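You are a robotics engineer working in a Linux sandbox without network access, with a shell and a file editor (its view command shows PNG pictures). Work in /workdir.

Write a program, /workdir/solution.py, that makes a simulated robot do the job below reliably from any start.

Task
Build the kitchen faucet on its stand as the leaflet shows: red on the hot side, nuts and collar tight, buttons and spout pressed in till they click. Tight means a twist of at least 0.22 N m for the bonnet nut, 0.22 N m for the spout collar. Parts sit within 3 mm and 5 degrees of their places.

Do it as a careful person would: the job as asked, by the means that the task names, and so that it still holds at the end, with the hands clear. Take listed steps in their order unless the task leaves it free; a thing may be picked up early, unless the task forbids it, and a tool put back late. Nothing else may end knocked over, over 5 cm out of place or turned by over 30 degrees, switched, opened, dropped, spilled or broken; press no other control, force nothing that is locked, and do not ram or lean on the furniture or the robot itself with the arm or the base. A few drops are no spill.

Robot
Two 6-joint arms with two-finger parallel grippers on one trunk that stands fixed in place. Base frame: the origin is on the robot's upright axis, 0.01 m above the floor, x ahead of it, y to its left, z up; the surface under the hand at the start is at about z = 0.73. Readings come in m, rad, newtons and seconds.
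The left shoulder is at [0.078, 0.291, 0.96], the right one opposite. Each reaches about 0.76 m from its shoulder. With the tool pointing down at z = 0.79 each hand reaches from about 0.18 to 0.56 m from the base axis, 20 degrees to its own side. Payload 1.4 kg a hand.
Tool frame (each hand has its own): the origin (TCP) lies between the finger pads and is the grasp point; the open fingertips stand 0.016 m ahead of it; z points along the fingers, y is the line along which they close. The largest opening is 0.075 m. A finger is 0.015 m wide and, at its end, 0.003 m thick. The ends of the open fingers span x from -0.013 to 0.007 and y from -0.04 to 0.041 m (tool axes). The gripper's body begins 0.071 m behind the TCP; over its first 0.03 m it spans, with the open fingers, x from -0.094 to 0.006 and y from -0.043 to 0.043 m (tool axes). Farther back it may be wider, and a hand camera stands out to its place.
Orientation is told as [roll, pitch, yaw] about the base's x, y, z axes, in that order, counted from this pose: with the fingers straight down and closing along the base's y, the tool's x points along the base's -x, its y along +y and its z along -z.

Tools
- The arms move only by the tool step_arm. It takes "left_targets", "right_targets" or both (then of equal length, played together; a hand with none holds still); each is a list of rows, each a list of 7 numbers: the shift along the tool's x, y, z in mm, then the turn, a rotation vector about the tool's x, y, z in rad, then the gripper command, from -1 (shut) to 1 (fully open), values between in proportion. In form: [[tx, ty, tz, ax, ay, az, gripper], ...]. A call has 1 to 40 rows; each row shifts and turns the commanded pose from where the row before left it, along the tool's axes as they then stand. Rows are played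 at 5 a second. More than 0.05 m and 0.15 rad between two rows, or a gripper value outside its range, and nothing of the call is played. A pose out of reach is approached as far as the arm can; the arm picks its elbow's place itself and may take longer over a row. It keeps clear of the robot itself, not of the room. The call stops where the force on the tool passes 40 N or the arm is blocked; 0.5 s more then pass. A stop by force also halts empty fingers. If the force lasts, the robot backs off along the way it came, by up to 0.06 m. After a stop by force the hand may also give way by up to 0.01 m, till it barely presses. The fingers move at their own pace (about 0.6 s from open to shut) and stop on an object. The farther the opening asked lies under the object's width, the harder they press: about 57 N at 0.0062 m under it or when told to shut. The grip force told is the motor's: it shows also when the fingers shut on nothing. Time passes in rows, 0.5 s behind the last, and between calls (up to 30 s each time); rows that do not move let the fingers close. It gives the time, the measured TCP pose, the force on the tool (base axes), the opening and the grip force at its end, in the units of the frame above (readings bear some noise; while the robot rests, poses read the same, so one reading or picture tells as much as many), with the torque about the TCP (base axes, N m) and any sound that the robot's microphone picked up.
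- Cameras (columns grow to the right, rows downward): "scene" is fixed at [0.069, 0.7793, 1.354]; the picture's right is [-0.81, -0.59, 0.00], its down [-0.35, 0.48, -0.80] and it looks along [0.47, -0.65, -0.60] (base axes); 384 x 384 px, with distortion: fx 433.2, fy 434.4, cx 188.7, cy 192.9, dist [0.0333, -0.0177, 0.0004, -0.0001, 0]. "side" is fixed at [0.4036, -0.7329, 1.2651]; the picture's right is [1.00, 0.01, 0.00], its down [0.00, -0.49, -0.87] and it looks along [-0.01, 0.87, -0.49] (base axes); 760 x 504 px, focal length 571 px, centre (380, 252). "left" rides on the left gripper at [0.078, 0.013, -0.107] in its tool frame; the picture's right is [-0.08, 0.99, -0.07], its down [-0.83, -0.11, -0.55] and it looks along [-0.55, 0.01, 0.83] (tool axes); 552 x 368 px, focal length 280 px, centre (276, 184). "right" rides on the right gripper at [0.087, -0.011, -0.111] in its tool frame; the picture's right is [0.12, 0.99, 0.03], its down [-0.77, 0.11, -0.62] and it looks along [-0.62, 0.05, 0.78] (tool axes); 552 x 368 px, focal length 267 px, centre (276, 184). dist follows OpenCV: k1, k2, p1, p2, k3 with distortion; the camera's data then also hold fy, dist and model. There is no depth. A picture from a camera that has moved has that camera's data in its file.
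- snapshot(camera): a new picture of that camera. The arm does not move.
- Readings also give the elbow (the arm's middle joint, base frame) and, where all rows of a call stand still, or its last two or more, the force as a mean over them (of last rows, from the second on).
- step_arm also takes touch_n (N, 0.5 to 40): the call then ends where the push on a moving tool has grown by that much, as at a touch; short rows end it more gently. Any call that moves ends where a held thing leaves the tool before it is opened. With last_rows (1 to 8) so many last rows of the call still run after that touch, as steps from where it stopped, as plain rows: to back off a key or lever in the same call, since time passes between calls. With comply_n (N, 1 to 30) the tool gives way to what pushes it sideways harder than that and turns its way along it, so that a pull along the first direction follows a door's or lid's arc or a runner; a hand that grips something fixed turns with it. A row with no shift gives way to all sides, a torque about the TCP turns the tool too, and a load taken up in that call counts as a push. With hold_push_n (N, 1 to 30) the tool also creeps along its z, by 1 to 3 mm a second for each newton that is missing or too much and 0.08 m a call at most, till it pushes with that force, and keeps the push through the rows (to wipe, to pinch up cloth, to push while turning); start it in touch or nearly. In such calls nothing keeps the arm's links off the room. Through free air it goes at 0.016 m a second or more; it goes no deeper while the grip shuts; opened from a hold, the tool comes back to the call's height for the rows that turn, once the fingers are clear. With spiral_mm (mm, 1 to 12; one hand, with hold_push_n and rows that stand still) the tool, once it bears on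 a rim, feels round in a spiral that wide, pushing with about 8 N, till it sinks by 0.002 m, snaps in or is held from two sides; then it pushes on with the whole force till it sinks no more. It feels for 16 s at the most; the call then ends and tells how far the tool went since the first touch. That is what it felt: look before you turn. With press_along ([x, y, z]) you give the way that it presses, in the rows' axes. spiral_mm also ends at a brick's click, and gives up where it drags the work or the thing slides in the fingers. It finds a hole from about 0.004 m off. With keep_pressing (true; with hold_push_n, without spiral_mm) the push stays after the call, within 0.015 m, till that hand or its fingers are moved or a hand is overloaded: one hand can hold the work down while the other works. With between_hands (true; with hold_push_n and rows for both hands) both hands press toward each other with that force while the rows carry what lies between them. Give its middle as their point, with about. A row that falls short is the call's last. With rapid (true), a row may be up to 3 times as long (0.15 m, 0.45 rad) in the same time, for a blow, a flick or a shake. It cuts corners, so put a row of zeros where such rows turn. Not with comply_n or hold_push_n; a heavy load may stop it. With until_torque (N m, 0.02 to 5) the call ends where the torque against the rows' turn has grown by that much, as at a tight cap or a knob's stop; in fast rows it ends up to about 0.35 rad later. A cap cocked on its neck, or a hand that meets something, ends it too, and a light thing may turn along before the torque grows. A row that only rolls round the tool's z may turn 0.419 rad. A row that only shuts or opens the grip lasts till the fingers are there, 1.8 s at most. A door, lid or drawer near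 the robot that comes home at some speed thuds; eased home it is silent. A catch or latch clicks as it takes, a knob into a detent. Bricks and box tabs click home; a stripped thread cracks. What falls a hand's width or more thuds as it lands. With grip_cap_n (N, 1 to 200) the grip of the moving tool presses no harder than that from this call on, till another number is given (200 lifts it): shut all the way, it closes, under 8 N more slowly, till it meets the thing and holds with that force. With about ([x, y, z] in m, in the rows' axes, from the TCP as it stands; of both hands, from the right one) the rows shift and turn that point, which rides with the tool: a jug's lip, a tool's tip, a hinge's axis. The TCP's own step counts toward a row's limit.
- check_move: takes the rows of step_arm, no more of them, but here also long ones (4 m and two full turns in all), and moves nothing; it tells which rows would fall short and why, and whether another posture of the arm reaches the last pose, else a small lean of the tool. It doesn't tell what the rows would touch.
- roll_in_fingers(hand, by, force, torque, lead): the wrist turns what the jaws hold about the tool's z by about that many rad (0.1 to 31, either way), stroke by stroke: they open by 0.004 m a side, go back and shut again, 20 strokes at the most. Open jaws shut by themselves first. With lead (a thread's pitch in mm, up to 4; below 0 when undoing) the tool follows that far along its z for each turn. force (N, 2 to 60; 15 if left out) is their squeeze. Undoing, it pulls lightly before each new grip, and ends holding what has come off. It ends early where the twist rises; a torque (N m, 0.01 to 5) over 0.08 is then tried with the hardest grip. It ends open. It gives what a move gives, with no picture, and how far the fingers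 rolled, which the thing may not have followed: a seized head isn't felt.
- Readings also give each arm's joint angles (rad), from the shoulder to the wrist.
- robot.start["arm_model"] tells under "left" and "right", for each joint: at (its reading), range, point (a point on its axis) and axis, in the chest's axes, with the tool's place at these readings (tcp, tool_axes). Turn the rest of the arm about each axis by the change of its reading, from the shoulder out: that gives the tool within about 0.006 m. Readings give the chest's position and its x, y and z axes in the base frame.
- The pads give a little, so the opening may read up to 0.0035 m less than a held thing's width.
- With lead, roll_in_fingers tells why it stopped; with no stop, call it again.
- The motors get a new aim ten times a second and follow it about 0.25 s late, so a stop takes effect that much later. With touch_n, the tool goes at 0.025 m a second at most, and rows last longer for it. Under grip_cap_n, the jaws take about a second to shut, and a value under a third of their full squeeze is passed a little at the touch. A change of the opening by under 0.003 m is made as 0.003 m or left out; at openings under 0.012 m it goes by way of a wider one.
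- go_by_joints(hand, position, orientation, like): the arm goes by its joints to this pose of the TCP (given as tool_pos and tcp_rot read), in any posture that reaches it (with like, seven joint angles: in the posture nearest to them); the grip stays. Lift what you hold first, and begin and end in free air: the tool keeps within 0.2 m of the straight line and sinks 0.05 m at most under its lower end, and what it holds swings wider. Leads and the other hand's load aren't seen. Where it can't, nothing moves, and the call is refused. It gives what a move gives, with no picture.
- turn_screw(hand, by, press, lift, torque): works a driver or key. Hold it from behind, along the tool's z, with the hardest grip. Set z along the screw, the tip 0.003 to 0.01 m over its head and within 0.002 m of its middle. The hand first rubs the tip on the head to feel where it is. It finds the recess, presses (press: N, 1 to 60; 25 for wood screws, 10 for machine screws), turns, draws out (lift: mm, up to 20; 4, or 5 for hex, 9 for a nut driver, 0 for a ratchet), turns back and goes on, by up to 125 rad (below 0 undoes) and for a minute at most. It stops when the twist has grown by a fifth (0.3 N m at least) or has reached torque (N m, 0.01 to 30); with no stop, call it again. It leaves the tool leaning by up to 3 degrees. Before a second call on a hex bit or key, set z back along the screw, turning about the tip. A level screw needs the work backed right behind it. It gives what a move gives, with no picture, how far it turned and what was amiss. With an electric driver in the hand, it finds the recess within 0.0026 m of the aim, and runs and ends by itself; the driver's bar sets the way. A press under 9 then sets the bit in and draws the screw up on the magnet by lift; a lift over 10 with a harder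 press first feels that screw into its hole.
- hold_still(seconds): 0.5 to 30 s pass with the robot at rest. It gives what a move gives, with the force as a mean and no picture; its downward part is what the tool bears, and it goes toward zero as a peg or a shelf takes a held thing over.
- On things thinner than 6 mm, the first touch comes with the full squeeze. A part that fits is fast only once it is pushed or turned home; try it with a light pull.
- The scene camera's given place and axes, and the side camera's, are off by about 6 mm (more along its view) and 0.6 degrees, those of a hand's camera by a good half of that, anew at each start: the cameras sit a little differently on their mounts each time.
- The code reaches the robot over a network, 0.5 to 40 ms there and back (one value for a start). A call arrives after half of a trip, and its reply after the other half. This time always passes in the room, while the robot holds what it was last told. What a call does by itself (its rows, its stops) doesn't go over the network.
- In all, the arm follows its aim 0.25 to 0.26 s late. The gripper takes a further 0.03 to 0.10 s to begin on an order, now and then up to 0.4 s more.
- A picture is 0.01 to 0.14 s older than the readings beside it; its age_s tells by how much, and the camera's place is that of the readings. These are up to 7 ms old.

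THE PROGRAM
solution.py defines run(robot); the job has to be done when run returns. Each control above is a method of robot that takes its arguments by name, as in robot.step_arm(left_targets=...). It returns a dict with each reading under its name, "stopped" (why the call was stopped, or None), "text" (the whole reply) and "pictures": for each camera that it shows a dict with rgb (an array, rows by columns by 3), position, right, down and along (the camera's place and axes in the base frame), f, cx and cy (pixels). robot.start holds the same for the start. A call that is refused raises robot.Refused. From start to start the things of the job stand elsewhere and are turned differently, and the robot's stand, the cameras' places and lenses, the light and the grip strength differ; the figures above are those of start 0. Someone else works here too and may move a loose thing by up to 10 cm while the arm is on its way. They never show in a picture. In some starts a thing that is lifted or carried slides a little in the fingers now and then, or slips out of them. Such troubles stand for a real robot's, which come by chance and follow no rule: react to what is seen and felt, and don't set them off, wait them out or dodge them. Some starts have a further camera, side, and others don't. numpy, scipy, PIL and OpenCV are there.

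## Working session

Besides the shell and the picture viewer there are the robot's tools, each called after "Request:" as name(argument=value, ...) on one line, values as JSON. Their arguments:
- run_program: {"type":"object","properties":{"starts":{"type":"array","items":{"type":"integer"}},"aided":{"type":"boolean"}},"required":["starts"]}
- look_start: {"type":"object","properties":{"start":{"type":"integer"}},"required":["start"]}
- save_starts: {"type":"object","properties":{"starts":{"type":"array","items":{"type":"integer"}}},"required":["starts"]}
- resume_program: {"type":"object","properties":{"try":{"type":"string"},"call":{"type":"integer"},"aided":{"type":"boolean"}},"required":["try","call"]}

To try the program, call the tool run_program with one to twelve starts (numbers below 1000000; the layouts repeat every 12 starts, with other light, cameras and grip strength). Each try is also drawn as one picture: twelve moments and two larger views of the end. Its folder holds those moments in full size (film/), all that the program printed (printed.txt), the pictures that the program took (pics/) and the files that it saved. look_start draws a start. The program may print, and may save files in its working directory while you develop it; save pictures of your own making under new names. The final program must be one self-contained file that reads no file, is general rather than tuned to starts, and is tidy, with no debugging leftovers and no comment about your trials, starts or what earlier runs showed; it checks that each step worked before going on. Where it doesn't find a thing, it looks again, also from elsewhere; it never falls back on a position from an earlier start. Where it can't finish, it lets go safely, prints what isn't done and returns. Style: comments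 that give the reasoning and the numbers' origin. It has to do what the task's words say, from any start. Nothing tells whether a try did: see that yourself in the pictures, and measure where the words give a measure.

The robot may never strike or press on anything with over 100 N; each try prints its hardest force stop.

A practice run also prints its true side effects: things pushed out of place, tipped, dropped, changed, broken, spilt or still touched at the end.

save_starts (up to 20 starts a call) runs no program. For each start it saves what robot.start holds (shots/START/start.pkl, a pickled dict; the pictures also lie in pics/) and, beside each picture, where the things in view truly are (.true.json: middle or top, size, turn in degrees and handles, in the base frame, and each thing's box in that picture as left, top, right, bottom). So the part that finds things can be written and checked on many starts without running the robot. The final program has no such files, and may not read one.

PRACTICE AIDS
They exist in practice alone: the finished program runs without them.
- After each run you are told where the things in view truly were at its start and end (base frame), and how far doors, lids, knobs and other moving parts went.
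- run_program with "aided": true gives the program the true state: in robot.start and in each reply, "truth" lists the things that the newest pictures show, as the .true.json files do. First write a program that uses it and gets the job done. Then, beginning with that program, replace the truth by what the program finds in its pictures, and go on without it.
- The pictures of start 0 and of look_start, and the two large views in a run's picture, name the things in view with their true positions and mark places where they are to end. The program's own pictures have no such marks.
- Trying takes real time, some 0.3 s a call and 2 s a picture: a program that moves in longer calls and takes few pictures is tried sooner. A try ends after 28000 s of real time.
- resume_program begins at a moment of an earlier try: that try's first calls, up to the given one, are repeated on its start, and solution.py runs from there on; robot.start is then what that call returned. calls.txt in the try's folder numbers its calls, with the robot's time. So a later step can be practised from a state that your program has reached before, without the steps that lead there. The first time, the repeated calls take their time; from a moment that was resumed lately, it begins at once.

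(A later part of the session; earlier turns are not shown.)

```bash
cd /workdir && cat src/60_find.py && cat /tmp/fd.py
```

```text
# ---------------------------------------------------------------------------------------------
# Finding the things on the table
# ---------------------------------------------------------------------------------------------

class Plan:
    """The table seen from above: views projected onto a level plane and averaged, which
    leaves sharp only what lies at that plane's height."""

    def __init__(self, views, low, high, known=(), cell=1.25 * MM):
        self.views, self.low, self.cell = views, np.array(low), cell
        self.pictures = [view.weighted(known) for view in views]
        self.edge_maps = {}
        self.shape = tuple(np.ceil((np.array(high) - low) / cell).astype(int))

    def spot(self, index):
        return self.low + np.array(index) * self.cell

    def spots_every(self, step):
        return self.spot(np.dstack(np.indices(self.shape))[::step, ::step])

    def mean(self, height, feature):
        """Near and steep views count most."""
        weights = np.zeros(self.shape + (1,), np.float32)
        total = weights * feature(np.zeros((8, 8, 3), np.float32))[0, 0]
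        for view, picture in zip(self.views, self.pictures):
            ahead = view.eye[:2] + 0.3 * view.pose[:2, 2] - self.low
            a, b = (np.clip((ahead + s) / self.cell, 0, self.shape).astype(int) for s in (-0.33, 0.33))
            if (b - a).min() < 8:
                continue
            K = np.array([[view.f, 0, view.centre[0]], [0, view.f, view.centre[1]], [0, 0, 1]])
            M = K @ view.pose[:3, :3].T @ np.c_[[0, self.cell, 0], [self.cell, 0, 0],
                                               np.r_[self.spot(a), height] - view.eye]
            flat = cv2.warpPerspective(picture, M, (b - a)[::-1].tolist(),
                                       flags=cv2.INTER_LINEAR | cv2.WARP_INVERSE_MAP)
            found = feature(np.ascontiguousarray(flat[..., :3])) * flat[..., 3:]
            total[a[0]:b[0], a[1]:b[1]] += found
            weights[a[0]:b[0], a[1]:b[1]] += flat[..., 3:]
        return total / (weights + 0.05), weights[..., 0]

    def edges(self, height):
        if height not in self.edge_maps:
            self.edge_maps[height] = self.mean(height, edge_field)[0]
        return self.edge_maps[height]

    def match(self, height, points, angles):
        """How well an outline (points, and the angles of their normals) about each cell lies
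        on edges. Straight grain averages out."""
        n = int(norm(points).max() / self.cell) + 3
        cells = np.stack(np.mgrid[-n:n + 1, -n:n + 1], axis=-1)
        near = np.exp(-norm(cells[:, :, None] - points / self.cell) ** 2)
        return sum(cv2.filter2D(self.edges(height)[..., k], -1, near @ wave(2 * angles) / near.sum())
                   for k, wave in enumerate((np.cos, np.sin)))

    def rings(self, height, radius):
        a = np.arange(90) * np.pi / 45
        return self.match(height, radius * np.c_[np.cos(a), np.sin(a)], a)

    def squares(self, height, half):
        along, sides = (v.ravel() for v in np.meshgrid(np.linspace(-1, 1, 30), np.arange(4) * np.pi / 2))
        return np.max([self.match(height, half * np.c_[np.cos(a) - along * np.sin(a),
                                                       np.sin(a) + along * np.cos(a)], a)
                       for a in sides + np.radians(np.arange(0, 90, 7.5))[:, None]], axis=0)

    def patches(self, height, hue):
        """By how much a spot of a button's size has more of a hue than what is round it."""
        mean, weights = self.mean(height, lambda tones: (tones @ np.float32(hue))[..., None])
        spot, around = (cv2.GaussianBlur(mean[..., 0] * (weights + 0.05), (0, 0), r / self.cell)
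                        / (cv2.GaussianBlur(weights, (0, 0), r / self.cell) + 1e-3)
                        for r in (4 * MM, 14 * MM))
        return (spot - around) * weights / (weights + 0.05)

    def clutter(self, height):
        """How rich in edges each spot is."""
        mean = self.mean(height, lambda tones: norm(edge_field(tones))[..., None] ** 2)[0]
        return cv2.GaussianBlur(mean, (0, 0), 0.012 / self.cell)

    def summits(self, score, count):
        index = np.argwhere((score == ndimage.maximum_filter(score, 15)) & (score > 0.02))
        return self.spot(index[np.argsort(-score[tuple(index.T)])[:count]])

    def rows_of_three(self, score, pitch):
        """The middles and yaws, best first, of three summits in a row."""
        score, found = ndimage.maximum_filter(score, 7) + 0.2 * score, []
        yaws = np.radians(np.arange(-90, 90, 0.5))
        ways = np.c_[-np.sin(yaws), np.cos(yaws)] * pitch
        for spot in self.summits(score, 12):
            three = [ndimage.map_coordinates(score, (spot + s * ways - self.low).T / self.cell,
                                             order=1) for s in (-1, 0, 1)]
            merit = np.min(three, axis=0) + np.mean(three, axis=0)
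            found.append((merit.max(), spot, [yaws[merit.argmax()]]))
        return [each[1:] for each in sorted(found, key=lambda each: -each[0])]


TABLE_AREA = (-0.1, -1.0), (0.9, 1.0)  # all that the hands can reach, and a little more


def table_height(views):
    """The height at which the views agree best on the wood's grain."""
    def grain(tones):
        grey = tones[..., 1]
        return np.clip(grey - cv2.blur(grey, (7, 7)), -0.01, 0.01)[..., None]

    plan, heights = Plan(views, *TABLE_AREA, cell=2 * MM), TABLE + np.arange(-24, 25, 3) * MM
    sharp = []
    for height in heights:
        mean, weights = plan.mean(height, grain)
        sharp.append(np.average(mean[..., 0] ** 2, weights=weights ** 2))
    top = np.maximum(np.array(sharp) - np.sort(sharp)[-4], 0)
    return np.average(heights, weights=top)


# The circles (radius, height over the table; mm) by which each kind stands out from above.
RINGS = {"stand": [(15, 70), (10, 70)], "plate": [(15.3, 24)], "nut": [(19.1, 18), (7.7, 18)],
         "collar": [(17.8, 26), (10.2, 26), (21.4, 18)], "lever": [(16.9, 16), (5.2, 16), (19, 9)],
         "bell": [(20.8, 33), (8.1, 33), (24.2, 29)], "strip": [(10.7, 9)]}
# The turn after which a part looks the same; the others are round.
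PERIODS = {"cartridge": np.pi, "lever": 2 * np.pi, "spout": 2 * np.pi, "plate": np.pi}
REST = 12  # mm, the height of the two rests under the plate
# The merit that a fit must have: between that of the thing itself and that of its look-alikes.
LEAST_MERIT = {"stand": 0.4, "plate": 0.53, "strip": 0.5, "nut": 0.52, "button": 0.45,
               "collar": 0.41, "lever": 0.39, "bell": 0.36, "spout": 0.32, "cartridge": 0.33}


def yaws_of(kind):
    """The turns to try; a fit finds its way from the nearest."""
    return np.arange(0, PERIODS.get(kind, 0.01), 0.2 if kind == "cartridge" else 0.1)


def has_colour(thing, views, others):
    """Whether much of its body has more of its hue than the wood; its top may only shine."""
    heights = (2, 6, 10) if thing.kind == "button" else (12, 24, 36)
    body = np.array([thing.point(*point) for point in product((-5, 0, 5), (-5, 0, 5), heights)])
    return any((view.hues(seen, thing.colour) > 0.1).sum() > 0.3 * len(seen)
               for view in views for seen in [body[view.sees(body, others)]])


class Scene:
    """What is known of the table and the things on it."""

    def __init__(self, arms, views):
        self.arms, self.views, self.things, self.fitted = arms, views, [], []
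        self.size = 0.97  # kits come some percent smaller than the measured one
        self.rays = matched_rays(views)
        calibrate(arms, views, self.rays)
        self.table = table_height(views)
        # The shelf and the arms' feet, as wide as check_move finds them.
        robot = Shape().box(-150, 177, -447, 447, 795, 872)
        for arm in arms:
            robot.turned([(74, 860), (74, 1050)], *arm.foot[:2] / MM)
        self.robot, self.tall_things = robot.solids, []
        self.stand = self.table_spots = None
        self.wanted = Counter([("strip", None)] + [step[:2] for step in STEPS])
        self.last_seen, self.failed_tools = {}, []
        self.find_stand()

    def guesses(self, plan, kind, colour=None):
        """Spots that look like the thing from above, each with the yaws worth trying."""
        mm = MM * self.size
        if colour:
            score = plan.patches(self.table + (9 if kind == "button" else 20) * mm, HUES[colour])
        elif kind == "spout":  # by the block that it stands in
            score = plan.squares(self.table + 26 * mm, 30 * mm)
        else:
            each = [plan.rings(self.table + h * mm, r * mm) for r, h in RINGS[kind]]
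            score = (np.mean(each, axis=0) + np.min(each, axis=0)) / 2
        if kind in ("stand", "plate"):
            return plan.rows_of_three(score, PITCH * mm)[:2]
        if kind == "strip":
            return [((a + b) / 2, [-np.arctan2(*(a - b))])
                    for a, b in combinations(plan.summits(score, 8), 2)
                    if abs(norm(a - b) - 60 * mm) < 5 * mm]
        return [(spot, yaws_of(kind)) for spot in plan.summits(score, 3 if kind == "spout" else 7)]

    def fallen_guesses(self, plan, thing):
        """How a thing might lie at each spot where there is something unknown."""
        spots = np.array([[*spot, self.table] for spot in plan.summits(plan.clutter(self.table + 0.015), 60)])
        spots = spots[self.clearance(spots[:, None] + 5 * MM * UP) > 0.012]
        yaws = np.arange(0, 2 * np.pi, min(0.01 / thing.shape.radius, 0.26))
        for spot, lie in product(spots[:6], LIES[thing.kind]):
            ways = [thing.laid(turn @ lie, spot) for turn in spin(2, yaws)]
            views = self.best_views(ways[0], plan.views, 3)
            for _ in range(2):  # then with its other end first
                way = likeliest_about(ways, views, self.things, 0.012 + 0.3 * thing.shape.radius)
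                ways = [other for other in ways if norm(gap(way.pose, other.pose)[3:]) > 2.5]
                if any(view.sees(way.marks, self.things).mean() > 0.7 for view in views):
                    yield way

    def best_views(self, thing, views, count):
        """The nearest views that show most of a thing."""
        near = sorted([view for view in views if view.shows(thing.marks).any()],
                      key=lambda view: norm(view.eye - thing.place))[:2 * count]
        worth = [len(seen) / seen.most / norm(view.eye - thing.place) ** 2
                 for view in near for seen in [Sighting(thing, view, self.things)]]
        return [near[k] for k in np.argsort(worth)[::-1][:count] if worth[k] > 0.3 * max(worth)]

    def find_stand(self):
        """The views still disagree by millimetres, so each judges by itself. The stand's long
        edges then make the calibration good enough for the small things."""
        tried = []
        for (spot, yaws), size in product(self.guesses(Plan(self.views, *TABLE_AREA), "stand"),
                                          (0.94, 0.97, 1.0)):
            stand = Thing("stand", pose([*spot, self.table], UP * yaws[0]), size)
            merits = [fit(copy(stand), [view], spread(3, 3, 0.3, 0.7))
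                      for view in self.best_views(stand, self.views, 6)]
            tried.append((np.mean(merits + [0]), stand))
        self.stand = max(tried, key=FIRST)[1]
        self.things, self.size = [self.stand], self.stand.size
        self.adjust(seek=(5, 3, 2))
        views = self.best_views(self.stand, self.views, 6)
        dbg('  stand', [round(t[0], 2) for t in tried], merit_of([Sighting(self.stand, view) for view in views]))
        if merit_of([Sighting(self.stand, view) for view in views]) < LEAST_MERIT["stand"]:
            raise Trouble("the stand is not to be seen")

    def find(self, views, area=TABLE_AREA):
        """Adds the missing things that the views show to the known ones. Returns the places
        worth another look: near misses, then blind spots."""
        plan, groups, tried = Plan(views, *area, self.things), [], []
        for kind, colour in self.missing:
            height = self.table + (kind == "plate") * REST * MM * self.size
            groups += [[Thing(kind, pose([*spot, height], UP * yaw), self.size, colour)
                        for yaw in yaws] for spot, yaws in self.guesses(plan, kind, colour)]
            if (kind, colour) in self.last_seen:
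                groups += [[way] for way in self.fallen_guesses(plan, self.last_seen[kind, colour])]
        for group in groups:
            kind, best = group[0].kind, self.best_views(group[0], views, 5)
            under = self.support(group[0])
            thing = likeliest(group, best[:3], under)
            lean = 2 if thing.fallen else 0.05 + (kind == "spout")
            doubt = spread(3 if kind == "cartridge" else 1.5, 0.8, lean, 4)
            merit = fit_loose(thing, best, doubt, self.things + under)
            if not thing.colour or has_colour(thing, best, self.things):
                tried.append((merit / LEAST_MERIT[kind], thing))
        tried.sort(key=lambda each: 0.06 * each[1].fallen - each[0] * LEAST_MERIT[each[1].kind])
        dbg('  tried', [(round(m * LEAST_MERIT[t.kind], 2), round(t.pose[2, 2]), *(t.middle[:2] * 1000).astype(int).tolist()) for m, t in tried[:5]] if self.last_seen else '')
        for merit, thing in tried:
            if merit > 1 and thing.name in self.missing and self.has_room(thing):
                dbg('  found', thing, f'{merit:.2f}', thing.place * 1000)
                self.things.append(thing)
        near_misses = [thing.place[:2] for merit, thing in tried
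                       if merit > 0.75 and thing.name in self.missing and self.has_room(thing)]
        spots = plan.spots_every(16).reshape(-1, 2)
        seen = ndimage.uniform_filter(plan.mean(self.table, np.sign)[1], 32)[::16, ::16].ravel()
        reach = cdist(spots, [arm.foot[:2] for arm in self.arms]).min(axis=1)
        in_reach = (reach < 0.72) & ((spots[:, 0] > 0.19) | (np.abs(spots[:, 1]) > 0.48))
        order = np.argsort(seen + 2 * norm(spots - self.stand.place[:2]) ** 2)
        return near_misses + list(spots[order][in_reach[order]])

    def hot_side(self):
        """Reads the stand's labels by their colour and turns its frame so that they lie in
        front (-x). Returns the side (+1 or -1 along y) of the red one."""
        patch = np.array(list(product(range(37, 56), range(80, 124), [SLAB]))) * MM * self.size
        inks = {}  # by how much the letters' red, green and blue are brighter than the stand
        for x, y in product((-1, 1), repeat=2):
            points, found = apply(self.stand.pose, patch * [x, y, 1]), []
            for view in self.best_views(self.stand, self.views, 10):
                shown = view.sees(points + UP * MM, self.things)
                if shown.mean() > 0.9:
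                    tones = view.sample(view.tones, points[shown])
                    letters = tones.sum(axis=1) >= np.percentile(tones.sum(axis=1), 80)
                    found.append(tones[letters].mean(axis=0) - tones[~letters].mean(axis=0))
            inks[x, y] = np.median(found or [np.zeros(3)], axis=0)
        front = max((-1, 1), key=lambda x: (inks[x, -1] + inks[x, 1]).sum())
        hot = max((1, -1), key=lambda y: inks[front, y] @ [1, 0, -1])
        dbg('labels', front, hot, [(v * 100).round() for v in inks.values()])
        self.stand.pose = self.stand.pose @ spin(2, np.pi * (front > 0))
        return -front * hot

    def find_table_spots(self):
        """What lies between the things, or close by them, is sure to be table."""
        between = Solid([thing.place + s * UP for thing in self.things for s in (-1, 1)])
        spots = np.array(list(product(*map(np.arange, *TABLE_AREA, (0.016, 0.016)), [self.table])))
        self.table_spots = spots[between.distance(spots) < 0.02]

    def support(self, thing):
        """The block or rest, if any, that a thing has under it on the table."""
        kind, height = dict(spout="block", plate="rest").get(thing.kind), thing.place[2] - self.table
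        return [Thing(kind, lifted(thing.pose, -height), thing.size)] \
            if kind and height < 0.02 and not thing.fallen else []

    def screens(self, part):
        """All that may hide a part. What it stands in or on is not among them, since the readings
        may put the two some millimetres apart."""
        under = [thing.kind for thing in self.support(part)]
        return [thing for thing in self.things if thing is not part and thing.kind not in under] \
            + [Thing("shelf", np.eye(4), 1)]

    @property
    def missing(self):
        known = self.things + [arm.load for arm in self.arms if arm.load]
        return list(self.wanted - Counter(thing.name for thing in known))

    def shift(self, part, fitted):
        """Counts a part among the pieces of the stand from now on, or among the loose things."""
        (self.things if fitted else self.fitted).remove(part)
        (self.fitted if fitted else self.things).append(part)
        self.wanted[part.name] += -1 if fitted else 1
        self.stand.shape = SHAPES["stand"]
        for piece in self.fitted:
            self.stand.shape = self.stand.carrying(piece).shape

    def lose(self, thing):
        if thing in self.things:
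            self.things.remove(thing)
        self.last_seen[thing.name] = thing

    @property
    def headroom(self):
        """The height of the tallest thing whose place is not known."""
        return max([SHAPES[kind].skin[:, 2].max() for kind, _ in self.missing], default=0.0)

    def has_room(self, thing):
        core = np.array([thing.point(0, 0, z) for z in (5, 15)])
        return all(other.distance(core).min() > 4 * MM for other in self.things
                   if {thing.kind, other.kind} != {"block", "spout"})

    def clearance(self, points, but=None, far=0.03):
        """How far points (in the last but one axis) keep from the things and the robot."""
        least = np.min([solid.distance(points) for solid in self.robot + self.tall_things], axis=0)
        middle = points.reshape(-1, 3).mean(axis=0)
        within = norm(points - middle).max() + far
        lost = [self.last_seen[name] for name in self.missing if name in self.last_seen]
        for thing in self.things + lost:
            if thing is not but and norm(thing.place - middle) < within + thing.shape.radius:
                least = np.minimum(least, thing.distance(points, far))
        return least.min(axis=-1)

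    def find_tall_things(self):
        """Whatever else stands high on the table, such as the leaflet, is only to be kept clear
        of: its hull is taken from the spots where matched sight lines meet."""
        self.tall_things = []
        first, ray_a, second, ray_b = self.rays
        poses = np.array([view.pose for view in self.views])
        a = np.einsum("nij,nj->ni", poses[first, :3, :3], ray_a)
        b = np.einsum("nij,nj->ni", poses[second, :3, :3], ray_b)
        between, across = poses[second, :3, 3] - poses[first, :3, 3], np.cross(a, b)
        depth = (np.cross(between, b) * across).sum(axis=1) / norm(across) ** 2
        spots = poses[first, :3, 3] + a * depth[:, None]
        spots = spots[(norm(across) > 0.15) & (np.abs((between * unit(across)).sum(axis=1)) < MM)
                      & (depth > 0.15) & (spots[:, 2] > self.table + 0.015)]
        spots = spots[self.clearance(spots[:, None]) > 0.015]
        near = cdist(spots, spots)
        dense = (near < 0.03).sum(axis=1) > 6
        count, label = connected_components(near[dense][:, dense] < 0.05)
        for group in (spots[dense][label == k] for k in range(count)):
            if len(group) > 30 and norm(np.ptp(group, axis=0)) > 0.05:
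                self.tall_things.append(Solid(np.r_[group, group * [1, 1, 0] + UP * self.table]))

    def adjust(self, seek=(), reaches=(2, 1.5, 1, 1)):
        """Refines the arms' calibration, the table's height, the kit's size and the things'
        places together: all things stand upright on one level table and are of one size.

        seek: for the first rounds, how far (mm) to search for each thing in each view."""
        for thing in self.things:
            height = self.table + (thing.kind == "plate") * REST * MM * self.size
            thing.pose = pose([*thing.place[:2], height], UP * yaw_of(thing.pose))
        adjustment = Adjustment(self.arms, self.views,
                                [0.02, 0.03] + [0.02, 0.02, 0.1] * len(self.things))
        first, count = adjustment.first, len(adjustment.doubt)
        for turn, (far, reach) in enumerate([(far, 2) for far in seek] + [(0, r) for r in reaches]):
            if turn <= len(seek):
                seen = [(k, n, Sighting(thing, view, self.things))
                        for k, view in enumerate(self.views) for n, thing in enumerate(self.things)
                        if norm(thing.place - view.eye) < 0.6 and thing.kind not in ("spout", "strip", "block")]
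            H, g = adjustment.meeting(self.rays, 0.7)
            for k, n, sighting in seen:
                thing = sighting.thing = self.things[n]
                if len(sighting) < (100 if far else 15):
                    continue
                if far:
                    step = search([sighting], spread(far, far / 3, 0.1, far / 10))
                    sighting.thing = thing.at(moved(thing.pose, step))
                dH, dg = sighting.equations(reach)
                dg += dH[:, :6] @ gap(thing.pose, sighting.thing.pose)
                link = np.zeros((7, count))
                link[:6] = -carried(thing.place - sighting.view.eye) @ adjustment.link(k)
                link[[2, 6, 0, 1, 5], first + np.r_[0, 1, 2 + 3 * n + np.arange(3)]] = 1
                H, g = H + link.T @ dH @ link, g + link.T @ dg
            step = adjustment.step(H, g)
            self.table, self.size = self.table + step[0], self.size * (1 + step[1])
            for thing, (x, y, yaw) in zip(self.things, step[2:].reshape(-1, 3)):
                thing.pose = moved(thing.pose, [x, y, step[0], 0, 0, yaw])
                thing.size = self.size


from dv import *
import time
ims=[]
sol.dbg=lambda*a:print(str(a[1]).replace('np.float64','').replace('((','(').replace(' ',''),end=' ') if 'tried' in a[0] else 0
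for run in sys.argv[1:]:
    S,D=pickle.load(open(f'/tmp/drop_{run}.pkl','rb'));known=list(S.things)
    for i,tr,W in D:
        if tr['centre'][2]<.7 or not any(v.shows(np.array([tr['centre']]))[0] for v in W):continue
        kind=tr['name'].split()[-1];col={'hot':'red','cold':'blue'}.get(tr['name'].split()[0])
        now=[t for v in W for t in v.truth]
        S.things=[t for t in known if t.kind not in WEIGHTS or norm((t.middle-tr['centre'])[:2])>.03 and any(u['name'].endswith(t.kind) and norm((t.middle-u['centre'])[:2])<.03 for u in now)]
        S.wanted=Counter(t.name for t in S.things)+Counter([(kind,col)]);S.last_seen={(kind,col):Thing(kind,pose([9,9,0]),S.size,col)}
        c=np.mean([v.eye+v.pose[:3,2]*.23 for v in W],0)[:2];n=len(S.things);t0=time.time()
        print(run[-2:],i,kind,tr['tilt'],(np.array(tr['centre'][:2])*1000).astype(int),end=' ');S.find(W,c+[[-.25],[.25]])
        print('FOUND' if len(S.things)>n else 'none',round(time.time()-t0))
        if len(S.things)>n and S.things[-1].fallen:t=S.things[-1];ims.append(overlay(S.best_views(t,W,1)[0],[t],out=180))
show(ims,6)
```

```bash
cd /workdir && cat src/40_view.py src/50_fit.py
```

```text
# ---------------------------------------------------------------------------------------------
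# Pictures
# ---------------------------------------------------------------------------------------------

EDGE_CONTRAST = 0.02  # slope of log brightness per pixel at which an edge counts half
HUES = {"red": (1, -0.8, -0.2), "blue": (-0.8, -0.2, 1)}  # as weights of red, green and blue


def edge_field(tones):
    """Edges as vectors at twice their angle, so that light-dark and dark-light add up."""
    gx, gy = (cv2.Scharr(tones, -1, d, 1 - d, scale=1 / 32) for d in (0, 1))
    v = cv2.merge([cv2.transform(c, np.ones((1, 3))) for c in (gx * gx - gy * gy, 2 * gx * gy)])
    size = np.sqrt(cv2.magnitude(*cv2.split(v)))[..., None]
    return v / (size * (size + 2 * EDGE_CONTRAST) + 1e-9)


class View:
    """A hand camera's picture with the camera's pose (columns: right, down, along)."""

    def __init__(self, picture, arm):
        self.rgb = np.ascontiguousarray(picture["rgb"])
        self.f = picture["f"]
        self.centre = np.array([picture["cx"], picture["cy"]]) - 0.5  # in pixel indices
        if arm.mount is None:
            axes = np.column_stack([picture["right"], picture["down"], picture["along"]])
            arm.mount = inv(arm.told) @ pose(picture["position"], rotvec(axes))
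        self.arm, self.readings, self.width = arm, arm.q - arm.offset, arm.width
        self.errors = np.zeros(6)  # of these very readings, as far as they are known
        self.place_camera()

    def place_camera(self):
        self.q = self.readings + self.arm.offset + self.errors
        self.pose = forward(self.arm.base, self.q) @ self.arm.mount

    @property
    def eye(self):
        return self.pose[:3, 3]

    @property
    def tool(self):
        return self.pose @ inv(self.arm.mount)

    def project(self, points):
        local = (points - self.eye) @ self.pose[:3, :3]
        return local[..., :2] / np.maximum(local[..., 2:], 0.01) * self.f + self.centre

    def rays(self, pixels):
        """Sight lines in the camera's own axes."""
        return unit(np.c_[(pixels - self.centre) / self.f, np.ones(len(pixels))])

    def uncovered(self, solids):
        """1 where none of the solids, given by their corners, is in the picture."""
        bare = np.ones(self.rgb.shape[:2], np.uint8)
        for corners in solids:
            if ((corners - self.eye) @ self.pose[:3, 2]).min() > 0.01:
                outline = self.project(corners).round().astype(np.int32)
                cv2.fillConvexPoly(bare, cv2.convexHull(outline), 0)
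        return bare

    @cached_property
    def free(self):
        """1 where the picture is not covered by the hand itself."""
        free = self.uncovered([apply(self.tool, corners) for corners in hand_solids(self.width)])
        return cv2.erode(free, np.ones((5, 5), np.uint8), borderValue=0)

    def sample(self, image, points):
        column, row = self.project(points).round().astype(int).T
        return image[row.clip(0, image.shape[0] - 1), column.clip(0, image.shape[1] - 1)]

    def shows(self, points):
        return self.sample(self.free, points) > 0

    def sees(self, points, things):
        """Which points it shows, and not behind any of the things."""
        return self.shows(points) & ~np.any([thing.hides(points, self.eye, 0) for thing in things],
                                            axis=0)

    def hues(self, points, colour):
        """How much more of a colour there is at the points than in most of the picture."""
        hue = self.tones @ np.float32(HUES[colour])
        return self.sample(hue, points) - np.median(hue[::4, ::4])

    @cached_property
    def marks(self):
        """SIFT features: their sight lines, their looks and roughly where they meet the table."""
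        keys, looks = cv2.SIFT_create(1200, contrastThreshold=0.008).detectAndCompute(
            cv2.cvtColor(self.rgb, cv2.COLOR_RGB2GRAY), self.free)
        if len(keys) < 20:
            return None
        rays = self.rays(np.array([k.pt for k in keys]) - 0.25)  # SIFT reports 1/4 px too much
        down = rays @ self.pose[:3, :3].T
        spots = self.eye + down * ((TABLE - self.eye[2]) / np.minimum(down[:, 2:], -0.15))
        return rays, np.sqrt(looks / looks.sum(axis=1, keepdims=True)), spots[:, :2]

    @cached_property
    def tones(self):
        """Log colours, whose differences are alike in light and shade."""
        return cv2.GaussianBlur(np.log(self.rgb.astype(np.float32) + 60), (0, 0), 0.6)

    def weighted(self, known):
        """The tones with a fourth channel: how well each pixel shows the table. What lies on
        the outline of a known thing is most likely that thing."""
        rows, columns = np.indices(self.free.shape)
        steep = -self.rays(np.c_[columns.ravel(), rows.ravel()]) @ self.pose[2, :3]
        bare = self.uncovered([apply(thing.pose, solid.points * thing.size)
                               for thing in known for solid in thing.shape.solids])
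        weight = np.maximum(steep - 0.3, 0).reshape(rows.shape) ** 2 * self.free * (0.1 + bare)
        return np.dstack([self.tones, weight.astype(np.float32)])

    @cached_property
    def gradients(self):
        return [cv2.Scharr(self.tones, -1, dx, 1 - dx, scale=1 / 32) for dx in (1, 0)]

    def slopes(self, pixels):
        pixels = pixels.astype(np.float32)
        return np.concatenate([cv2.remap(g, pixels, None, cv2.INTER_CUBIC)
                               for g in self.gradients], axis=-1)


# ---------------------------------------------------------------------------------------------
# Fitting a shape's edges to pictures
# ---------------------------------------------------------------------------------------------

class Thing:
    """A shape at a pose and size."""

    def __init__(self, kind, at, size, colour=None):
        self.kind, self.pose, self.size, self.colour = kind, at, size, colour
        self.shape, self.name = SHAPES[kind], (kind, colour)

    def __str__(self):
        return f"{self.colour} {self.kind}" if self.colour else self.kind

    @property
    def place(self):
        return self.pose[:3, 3]

    @property
    def middle(self):
        return self.point(*WEIGHTS[self.kind][1])

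    @property
    def marks(self):
        """A few points on its edges."""
        return apply(self.pose, self.shape.edges[::12, :3] * self.size)

    @property
    def fallen(self):
        return self.pose[2, 2] < 0.7

    def laid(self, T, spot):
        """The thing turned as in T, with its middle over a spot and its lowest point at that height."""
        bottom = apply(T, self.shape.skin * self.size)[:, 2].min()
        return self.at(pose(spot - np.r_[self.at(T).middle[:2], bottom]) @ T)

    def at(self, T):
        twin = copy(self)
        twin.pose = T
        return twin

    def carrying(self, other):
        """A thing made of this one and another, as they stand."""
        both, T = self.at(self.pose), inv(self.pose) @ other.pose
        both.shape = self.shape.joined(other.shape, pose(T[:3, 3] / self.size, rotvec(T[:3, :3])))
        return both

    def local(self, points):
        return (points - self.place) @ self.pose[:3, :3] / self.size

    def point(self, x, y, z):
        return apply(self.pose, np.array([x, y, z]) * MM * self.size)

    def distance(self, points, far=0.03):
        """Clearance of each point from the thing, up to far."""
        points, least = self.local(points), np.full(points.shape[:-1], far / self.size)
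        for solid in self.shape.solids:
            near = norm(points - solid.middle) < solid.radius + least
            least[near] = np.minimum(least[near], solid.distance(points[near]))
        return least * self.size

    def hides(self, points, eye, swell):
        points, eye = self.local(points), self.local(eye)
        hidden, lines = np.zeros(len(points), bool), unit(points - eye)
        for solid in self.shape.solids:
            to = solid.middle - eye
            near = ~hidden & (to @ to - (lines @ to) ** 2 < (solid.radius + 2 * abs(swell)) ** 2)
            if near.any():
                hidden[near] = solid.hides(points[near], eye, swell)
        return hidden


class Sighting:
    """Those edges of a thing that a view can see, past the hand and the other things."""

    def __init__(self, thing, view, others=()):
        self.thing, self.view = thing, view
        edges, eye = thing.shape.edges, thing.local(view.eye)
        self.index = np.arange(len(edges))[::max(1, int(norm(eye) / 0.17))]
        edges = edges[self.index]
        along, radius = edges[:, 3:6], edges[:, 6:]
        toward = eye - edges[:, :3]
        toward -= along * (toward * along).sum(axis=1, keepdims=True)
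        share = np.minimum(np.abs(radius) / (norm(toward)[:, None] + 1e-9), 1)
        toward = unit(toward)
        points = edges[:, :3] + np.abs(radius) * share * toward \
            + radius * np.sqrt(1 - share ** 2) * np.cross(along, toward)
        world = apply(thing.pose, points * thing.size)
        seen = (share[:, 0] < 0.6) & view.shows(world)
        for other in (thing, *[o for o in others if o is not thing]):
            if seen.any():
                swell = (-0.3 if other is thing else 0.8) * MM
                seen[seen] = ~other.hides(world[seen], view.eye, swell)
        self.points, self.along, self.most = points[seen], along[seen], len(seen)
        self.index = self.index[seen]

    def __len__(self):
        return len(self.points)

    def outline(self):
        """The samples in the room and in the picture, with the edges' normals there."""
        world = apply(self.thing.pose, self.points * self.thing.size)
        pixels = self.view.project(world)
        ahead = self.view.project(world + self.along @ self.thing.pose[:3, :3].T * 1e-4)
        return world, pixels, unit(ahead - pixels) @ [[0, 1], [-1, 0]]

    def profiles(self, pixels, normals, steps):
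        """Across each edge: the slope that way, and how well the picture's edge lines up."""
        slope = self.view.slopes(pixels[:, None] + normals[:, None] * steps[:, None])
        nx, ny = normals.T[..., None, None]
        across = norm(slope[..., :3] * nx + slope[..., 3:] * ny)
        return across, (across / (norm(slope) + 1e-9)) ** 6

    def peaks(self, pixels, normals, reach):
        """For each sample, the offset (px) of the likeliest edge across it, and its merit."""
        steps = np.arange(-int(3 * reach) - 2, int(3 * reach) + 3) * PROFILE_STEP
        across, lined_up = self.profiles(pixels, normals, steps)
        before, here, after = across[:, :-2], across[:, 1:-1], across[:, 2:]
        offset = steps[1:-1] + PROFILE_STEP / 2 * (before - after) \
            / np.minimum(before - 2 * here + after, -1e-9)
        merit = np.where((here >= before) & (here > after), here / (here + EDGE_CONTRAST)
                         * lined_up[:, 1:-1] / (1 + (offset / reach) ** 2), 0)
        best = np.arange(len(pixels)), merit.argmax(axis=1)
        return np.where(merit[best] > 0, offset[best], 0), merit[best]

    def merit(self, reach=1.0):
        """Near 0 on bare wood, 0.5 and more where the edges are there."""
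        return self.peaks(*self.outline()[1:], reach)[1] if len(self) else np.zeros(0)

    def pulls(self, world, pixels, normals):
        """How far (px) each edge moves with the thing's shift, turn and growth."""
        view, lever = self.view, world - self.thing.place
        depth = (world - view.eye) @ view.pose[:3, 2]
        pull = np.c_[normals * view.f, -(normals * (pixels - view.centre)).sum(axis=1)]
        pull = pull @ view.pose[:3, :3].T / depth[:, None]
        return np.c_[pull, np.cross(lever, pull), (lever * pull).sum(axis=1)]

    def equations(self, reach):
        """Normal equations for the thing's shift, turn and growth."""
        if not len(self):
            return np.zeros((7, 7)), np.zeros(7)
        outline = self.outline()
        offset, merit = self.peaks(*outline[1:], reach)
        J, weight = self.pulls(*outline), (merit / (0.7 * reach)) ** 2
        return J.T @ (J * weight[:, None]), J.T @ (offset * weight)


PROFILE_STEP = 0.6  # px


def spread(sideways, height, lean, yaw):
    """The covariance of a pose that may well be off by so many mm and degrees."""
    return np.diag(np.r_[np.array([sideways, sideways, height]) * MM,
                         np.radians([lean, lean, yaw])] ** 2)


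def search(sightings, covariance):
    """The step, from a grid over all likely ones, that lays most edges on slopes."""
    sightings = [(s, s.outline()) for s in sightings if len(s) > 5]
    if not sightings:
        return np.zeros(6)
    root = np.linalg.cholesky(covariance)
    J = np.vstack([s.pulls(*outline)[:, :6] for s, outline in sightings]) @ root
    sizes, ways = np.linalg.svd(J / np.sqrt(len(J)), full_matrices=False)[1:]
    mesh = 0.6  # px by which the edges move from one trial to the next
    while np.prod(2 * np.floor(2.6 * sizes / mesh) + 1) > 4000:
        mesh *= 1.1
    trials = np.array(list(product(*[np.arange(-n, n + 1) * mesh / max(size, 1e-9) for size in sizes
                                     for n in [int(2.6 * size / mesh)]]))) @ ways
    trials = trials[norm(trials) < 3]
    some = np.arange(0, len(J), 1 + len(J) // 700)
    at = (trials @ J[some].T / PROFILE_STEP).round().astype(int)
    far = np.abs(at).max() + 2
    across, lined_up = np.concatenate(
        [s.profiles(*outline[1:], np.arange(-far, far + 1) * PROFILE_STEP)
         for s, outline in sightings], axis=1)
    merit = ndimage.gaussian_filter1d(across / (across + 2 * EDGE_CONTRAST) * lined_up, mesh)
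    score = merit[some, at + far].mean(axis=1) * (1 - 0.012 * norm(trials) ** 2)
    return root @ trials[score.argmax()]


def merit_of(sightings, reach=1.0):
    return np.concatenate([s.merit(reach) for s in sightings] + [np.zeros(5)]).mean()


def likeliest(ways, views, others):
    """Of many poses of a thing, the one whose edges lie nearest to those in the views."""
    return max(ways, key=lambda way: merit_of([Sighting(way, view, others) for view in views], 2))


def likeliest_about(ways, views, others, far):
    """Like likeliest, but each pose is also tried up to so far aside."""
    shifts = np.array(list(product(*[np.arange(-far, far, 1.5 * MM)] * 2, [0])))
    fields, found = [cv2.GaussianBlur(edge_field(view.tones), (0, 0), 1.3) for view in views], []
    for way in ways:
        scores = [np.zeros((len(shifts), 5))]
        for view, field in zip(views, fields):
            world, _, normals = (each[::2] for each in Sighting(way, view, others).outline())
            column, row = normals.T
            scores.append((view.sample(field, world[:, None] + shifts)
                           * np.c_[row ** 2 - column ** 2, 2 * row * column]).sum(axis=2))
        score = np.hstack(scores).mean(axis=1)
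        found.append((score.max(), way.at(pose(shifts[score.argmax()]) @ way.pose)))
    return max(found, key=FIRST)[1]


def fit(thing, views, covariance, others=()):
    """Moves a thing onto its edges in the views; returns the merit of the fit."""
    expected, prior = thing.pose, inv(covariance)
    thing.pose = moved(expected, search([Sighting(thing, v, others) for v in views], covariance))
    sightings = [Sighting(thing, view, others) for view in views]
    for reach in (2, 1.5, 1, 1, 0.8):
        H, g = prior.copy(), prior @ gap(thing.pose, expected)
        for sighting in sightings:
            dH, dg = sighting.equations(reach)
            H, g = H + dH[:6, :6], g + dg[:6]
        thing.pose = moved(thing.pose, np.linalg.solve(H, g))
    return merit_of(sightings)


LUGS = np.array(list(product((-13.5, -12, 12, 13.5), (-1.5, 0, 1.5), (20, 21.5, 23)))) * MM


def lugs_show(cartridge, view, others):
    """From -1 to 1: whether its colour is seen where its lugs stand out from its outline."""
    eye = cartridge.local(view.eye)
    outside = np.abs(unit((LUGS - eye)[:, :2]) @ [eye[1], -eye[0]]) > 10.7 * MM
    points = apply(cartridge.pose, LUGS * cartridge.size)
    seen = outside & view.sees(points, others)
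    neck = max(view.hues(cartridge.point(0, 0, 30)[None], cartridge.colour)[0], 0.15)
    return np.mean(seen * (2 * np.clip(view.hues(points, cartridge.colour) / neck, 0, 1) - 1))


def fit_loose(thing, views, covariance, others):
    """Like fit. A cartridge looks much the same at any turn, so all turns are tried, and the
    lugs' colour has a say."""
    merit = fit(thing, views, covariance, others)
    if thing.kind != "cartridge" or merit < 0.25:
        return merit
    fits = []
    for turn in np.arange(12) * np.pi / 12:
        turned = thing.at(thing.pose @ spin(2, turn))
        merit = fit(turned, views, spread(0.7, 0.7, 0.2, 4), others)
        colour = np.mean([lugs_show(turned, view, others) for view in views])
        fits.append((merit + 0.06 * colour + 0.01 * (turn == 0), merit, turned.pose))
    merit, thing.pose = max(fits, key=FIRST)[1:]
    return merit


def carried(lever):
    """Takes a shift and turn at one point to those at a point that far from it."""
    K = np.eye(6)
    K[:3, 3:] = -np.cross(np.eye(3), lever)
    return K
```

```bash
cd /workdir && cat src/70_plan.py
```

```text
# ---------------------------------------------------------------------------------------------
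# Choosing grips and ways
# ---------------------------------------------------------------------------------------------

def hand_pieces(arm, width):
    """Corners of the fingers, the gripper, the wrist and the camera, a cube of 21 mm."""
    wrist = Shape().turned([(32, -100), (32, -200)], x=-44).solids[0].points
    cube = apply(arm.mount, np.array(list(product((-12, 12), repeat=3))) * MM)
    return hand_solids(width) + [wrist, cube]


@cache
def hand_skin(arm, width):
    """Points on the hand, opened by so many mm, and on the camera's stick."""
    spacings = np.r_[np.repeat([3, 8, 14, 16], 2), 20, 12] * MM
    return np.vstack([*map(skin_of, hand_pieces(arm, width * MM), spacings),
                      np.linspace(arm.mount[:3, 3], arm.mount[:3, 3] * UP, 8)])


THREADED = ("nut", "collar")
FINGERTIP = np.array([(1.5, 0, 16), (6.6, 0, 16), (-3.5, 0, 16)]) * MM  # its middle and its ends


class Grip:
    """The tool's pose in a part's frame (given in mm and degrees) and the part's width there.

    The hand tilts about the line along which it closes, which leaves the pads upright and
    lengthens the reach. The fingertips' lowest edge comes to lie at the given height."""

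    def __init__(self, part, width, height, yaw, tilt, x=0.0, y=0.0, cost=0.0):
        self.tilt, self.width = np.radians(tilt), width * MM * part.size
        self.tool = spin(2, np.radians(yaw)) @ spin(1, -self.tilt) @ FINGERS_DOWN
        tip = apply(self.tool, FINGERTIP)
        if part.fallen or part.kind == "spout":  # these are taken farther back on the pads
            tip = (0.75 if part.fallen else 0.3) * tip[:1]
        self.tool[:3, 3] = np.array([x, y, height]) * MM * part.size - [*tip[0, :2], tip[:, 2].min()]
        self.cost = cost
        # The way (tool axes) on which the open hand comes and goes; the spout's arc is overhead.
        self.away = -UP if part.fallen or part.kind == "spout" else self.tool[2, :3]

    def backed(self, tool, distance):
        return tool @ pose(self.away * distance)


# A fallen part is taken at (x, z), where it has a width (all in mm). It settles on its underside
# if it is let go leaning by no more than the last number (rad).
RIGHTING = {"nut": (0, 9, 38.2, 0.6), "collar": (0, 10, 42.8, 0.6), "bell": (0, 14, 50, 0.5),
            "button": (0, 4, 21.8, 0.6), "cartridge": (0, 34, 14.4, 0.1),
            "lever": (60, 8, 12, 1.15), "spout": (0, 95, 19.4, 0)}


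def grips_for(part, fine):
    tilts, yaws = range(-10, 60, 5), range(0, 360, 15)
    if part.fallen:
        x, z, width = RIGHTING[part.kind][:3]
        grips = [Grip(part, width, z, yaw, tilt, x=x) for tilt in range(-180, 180, 5)
                 for yaw in (yaws if part.kind in ("cartridge", "spout") else (0, 180))]
        return [grip for grip in grips for up in [part.pose[2] @ grip.tool]
                if abs(up[1]) < 0.14 and up[2] < -0.4]
    if part.kind == "plate":  # off its middle, its weight twists the grip
        across = [Grip(part, 58, 2.5, 90, tilt, y=y, cost=(y / 40) ** 2)
                  for tilt in range(-20, 50, 5) for y in range(-110, 111, 10)]
        # With one finger in an end hole the hand can tilt outward, and reaches much farther.
        return across + [Grip(part, 16, 0, yaw, tilt, y=121, cost=3) for tilt in tilts
                         for yaw in (0, 180) if not fine]
    if part.kind == "cartridge":  # by the neck, which stays out of the valve body
        return [Grip(part, 14.4, 29, yaw, tilt) for tilt in tilts for yaw in yaws[:12]]
    if part.kind == "lever":  # by the hub, with no finger on the handle
        tips = np.vstack([skin_of(corners, MM) for corners in hand_solids(38 * MM)[:2]])
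        grips = [Grip(part, 38, 1.5, yaw, tilt) for tilt in tilts for yaw in yaws]
        return [grip for grip in grips
                if part.shape.solids[2].distance(apply(grip.tool, tips)).min() > 3 * fine * MM]
    if part.kind == "spout":  # by the riser or the arc, whose far side only serves to turn it
        return [Grip(part, 19.4, z, yaw, tilt, cost=0.5) for z in (57, 70, 85, 105)
                for tilt in range(20, 66, 5) for yaw in yaws] + \
               [Grip(part, 19.4, 113 + 55 * np.sin(a), yaw, tilt, x=55 * np.cos(a) - 55,
                     cost=a + 12 * (a > 1))
                for a in (0.1, 0.4, 0.7, 1.6, 2.3) for tilt in range(-20, 70, 5) for yaw in (0, 180)]
    width, heights = {"nut": (38.2, [3, 7]), "collar": (42.8, [4, 9]), "button": (21.8, [1]),
                      "bell": (49, [19, 11])}[part.kind]
    # At a tilt of 15 degrees the wrist stands right over the part and can turn it far.
    return [Grip(part, width, z, 0, tilt, cost=0.3 * k + (part.kind in THREADED) * (tilt / 15 - 1) ** 2)
            for tilt in tilts for k, z in enumerate(heights)]


def lifted(T, height):
    return pose(UP * height) @ T


def strain(arm, tools):
    """A cost of tool poses that grows toward the joints' ends, and is endless beyond."""
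    q = inverse(arm.base, tools)
    slack = arm.slack(q)
    cost = (np.maximum(0.25 - slack, 0) / 0.2) ** 2 + 0.1 * q[..., 5] ** 2 + 0.5 * q[..., 4] ** 2
    cost += (np.maximum(0.8 - bend_of(q), 0) / 0.2) ** 2  # a stretched arm moves coarsely
    return np.where(slack > 0.04, cost, np.inf)


def crowding(scene, arm, part, tool, away, opening):
    """A cost for want of room round a hand that comes to a pose from so far away (tool axes)."""
    skin = hand_skin(arm, opening)
    tips, back = skin[skin[:, 2] >= -0.045], skin[skin[:, 2] < -0.045]
    room = min(scene.clearance(apply(tool, tips), part), apply(tool, back)[:, 2].min() - scene.table)
    for shift in np.linspace(0, away, round(norm(away) / 0.02) + 1):
        if room > -MM:
            room = min(room, scene.clearance(apply(tool, back + shift), part) - 4 * MM)
    return (max(8 * MM - room, 0) / (3 * MM)) ** 2 if room > -MM else np.inf


def blindness(scene, arm, part, at, tool):
    """A cost for what the other things hide of a part at a pose from the hand's camera."""
    marks, eye = part.at(at).marks, (tool @ arm.mount)[:3, 3]
    hidden = np.any([thing.hides(marks, eye, -MM) for thing in scene.screens(part)], axis=0).mean()
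    return 20 * hidden ** 3 if hidden < 0.8 else np.inf


def sameness(scene, tools):
    """A cost for being like tool poses that have failed: another try should be a different one."""
    return sum(3 * np.exp(-norm(norm((tools - failed)[..., :3, :] * [3, 3, 3, 30])) ** 2)
               for failed in scene.failed_tools)


def best_turn(scene, arm, part, at, grip, rise, exact=True, limit=np.inf):
    """Of the tool poses that have a part at a pose in a grip: (cost, tool, opening) of the best.

    The hand must be able to rise from there, and should have room with its fingers open.
    Unless exact, the part may be turned about the upright."""
    @cache
    def own_cost(opening):
        skin = hand_skin(arm, opening)
        room = part.at(inv(grip.tool)).distance(skin)
        behind = room[skin[:, 2] < -0.045].min()
        return (max(9 * MM - behind, 0) / (3 * MM)) ** 2 if room.min() > 2 * MM else np.inf

    period = PERIODS.get(part.kind) if exact or part.kind == "plate" else None
    turns = wrap(np.arange(0, 2 * np.pi - 0.01, period or np.pi / 12))
    axis = at if exact else pose(at[:3, 3])
    tools = axis @ spin(2, turns) @ inv(axis) @ at @ grip.tool
    costs = np.maximum(strain(arm, tools), strain(arm, lifted(tools, rise)))
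    costs += (part.kind == "spout") * turns ** 2 + sameness(scene, tools)
    costs += (tools[:, 2, 1] / 0.15) ** 4  # the fingers should close level
    foot = (inv(grip.tool @ arm.mount) @ [0, 0, -0.015, 1])[1:3]  # must be in the picture
    costs += (max(abs(foot[0] / foot[1]) - 0.45, 0) / 0.1) ** 2 * (not part.fallen)
    best = (np.inf, None, None)
    for k, (spare, cost) in product(np.argsort(costs), ((20, 0), (12, 0.5), (7, 1.5))):
        cost, opening = cost + costs[k], min(round(grip.width / MM + spare), 75)
        if cost < limit:
            cost += own_cost(opening)
        if cost < limit:
            cost += crowding(scene, arm, part, tools[k], 0.04 * grip.away, opening)
        if cost < limit:
            cost += blindness(scene, arm, part, tools[k] @ inv(grip.tool), tools[k])
        if cost < limit:
            best, limit = (cost, tools[k], opening * MM), cost
    return best


def plan_carry(scene, part, start, goal, rise, fine=True, exact=False, limit=40):
    """The best way to take a part at one pose and have it at another in the same grip, as
    (cost, arm, grip). For fine work the camera has to look steeply down."""
    best = (np.inf, None, None)
    for grip in sorted(grips_for(part, fine), key=lambda grip: grip.cost + abs(grip.tilt)):
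        for arm in scene.arms:
            cost = grip.cost + (grip.tilt / (0.4 if fine else 1.0)) ** 4
            for at, up, same, weight in ((goal, rise, fine or exact, 1 + fine),
                                         (start, draw_out(scene, part), True, 1)):
                if cost < limit and at is not None:
                    cost += weight * best_turn(scene, arm, part, at, grip, up, same,
                                               (limit - cost) / weight)[0]
            if cost < limit:
                best, limit = (cost, arm, grip), cost
    return best


def plan_righting(scene, part):
    """The best way to set a fallen part up, as (cost, arm, grip, pose in which it is let go).

    Between the table under its camera and the table under its back, a hand tilts through about
    a right angle. So a part that lies on its head is first laid on its side, and one that lies
    badly is first laid better."""
    most = RIGHTING[part.kind][3]
    leans = [(4 * share ** 2, share * most) for share in (0, 0.35, 0.7, 1)]
    leans += [(25, np.pi / 2)] * (part.kind != "lever")
    best = (90, None, None, None)
    for arm in scene.arms:
        picks = [(best_turn(scene, arm, part, part.pose, grip, 0.02, limit=40)[0], grip)
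                 for grip in grips_for(part, False)]
        for (extra, lean), (cost, grip), place, side in product(
                leans, sorted(picks, key=FIRST), free_places(scene, part, [arm], 2), (1, -1)):
            if cost + extra < best[0]:
                goal = part.laid(pose(turn=side * lean * grip.tool[:3, 1]), place[:3, 3]).pose
                cost += extra + best_turn(scene, arm, part, goal, grip, 0.03, False,
                                          best[0] - cost - extra)[0]
                best = min(best, (cost, arm, grip, goal), key=FIRST)
    return best


def ease_of(scene, part, at, limit=40):
    """The cost of just taking a part at a pose."""
    return plan_carry(scene, part, at, None, 0, False, limit=limit)[0]


def plan_slide(scene, part, limit):
    """The best way to slide a part, with the shut fingertips on its top, to where it can be
    taken: (cost, arm, tool pose, shift). For this the hand may lean any way."""
    top = part.point(0, 0, part.shape.skin[:, 2].max() / MM)
    leans = np.array([pose(top, (a, b, 0)) for a, b in product(np.arange(-6, 7) * 0.21, repeat=2)
                      if np.hypot(a, b) < 1.3])
    tools = (leans[:, None] @ spin(2, np.arange(18) * np.pi / 9) @ FINGERS_DOWN
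             @ pose(-FINGERTIP[0])).reshape(-1, 4, 4)
    corners = np.clip(tools[:, 2:3, :2] / 0.1, -1, 1) * [5 * MM, 3 * MM]  # the tips' lowest one
    tools[:, :3, 3] += (tools[:, :3, :2] * corners).sum(axis=2)

    def hand_cost(arm, tool, shift):
        tool = pose(shift) @ tool
        cost = float(strain(arm, tool)) + 3 * sameness(scene, tool)
        for away in (0.04 * tool[2, :3], -0.12 * UP):  # straight up, and back along the fingers
            if cost < 30:
                cost += crowding(scene, arm, part, tool, away, 0)
        if cost < 30:
            cost += blindness(scene, arm, part, pose(shift) @ part.pose, tool)
        return cost if cost < 30 else np.inf

    hands = sorted([(hand_cost(arm, tool, 0 * UP) + 2 * (tool[2, 2] + 1), arm, tool)
                    for arm in scene.arms for tool in tools[strain(arm, tools) < 10]],
                   key=FIRST)[:30]
    best, body = (np.inf, None, None, None), apply(part.pose, part.shape.skin * part.size)
    for length, angle in product((0.02, 0.035, 0.055, 0.08), np.arange(16) * np.pi / 8):
        shift = length * np.array([np.cos(angle), np.sin(angle), 0]) @ scene.stand.pose[:3, :3].T
        room = scene.clearance(body + np.linspace(0, 1, 9)[:, None, None] * shift, part)
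        if not hands or room[1:].min() < min(room[0] - MM, 3 * MM) or 40 * length > limit:
            continue
        cost, arm, tool = min([((cost + max(hand_cost(arm, tool, shift * t) for t in (0.5, 1))) / 4
                                + 40 * length, arm, tool) for cost, arm, tool in hands], key=FIRST)
        if cost < limit:
            cost += ease_of(scene, part, pose(shift) @ part.pose, limit - cost)
        if cost < limit:
            best, limit = (cost, arm, tool, shift), cost
    return best


def draw_out(scene, part):
    """How far straight up a part comes free; the spout stands deep in its block."""
    return 0.05 if part.kind == "spout" and part.place[2] < scene.table + 0.02 else 0.02


def free_places(scene, part, arms, count):
    """Poses on bare wood, best first, where these arms can take a part with ease."""
    if part.kind == "plate":  # too long for that: across two of the valve bodies
        return [scene.stand.pose @ pose(np.array([0, y, RIM]) * MM * part.size) for y in (50, -50)]
    spots = scene.table_spots
    room = scene.clearance(spots[:, None] + 0.008 * UP, part, 0.12) \
        - norm(part.shape.skin[:, :2]).max()
    costs = (np.maximum(0.06 - room, 0) / 0.02) ** 2 + 2 * norm(spots - part.place) \
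        + sum(((norm(spots[:, :2] - arm.foot[:2]) - 0.36) / 0.11) ** 4 for arm in arms)
    costs[(room < 0.01) | (scene.clearance(spots[:, None] + 0.12 * UP, far=0.12) < 0.11)] = np.inf
    places = []
    while len(places) < count and np.isfinite(costs.min()):
        places.append(pose(spots[costs.argmin()]))
        costs[norm(spots - spots[costs.argmin()]) < 0.06] = np.inf
    return places
```

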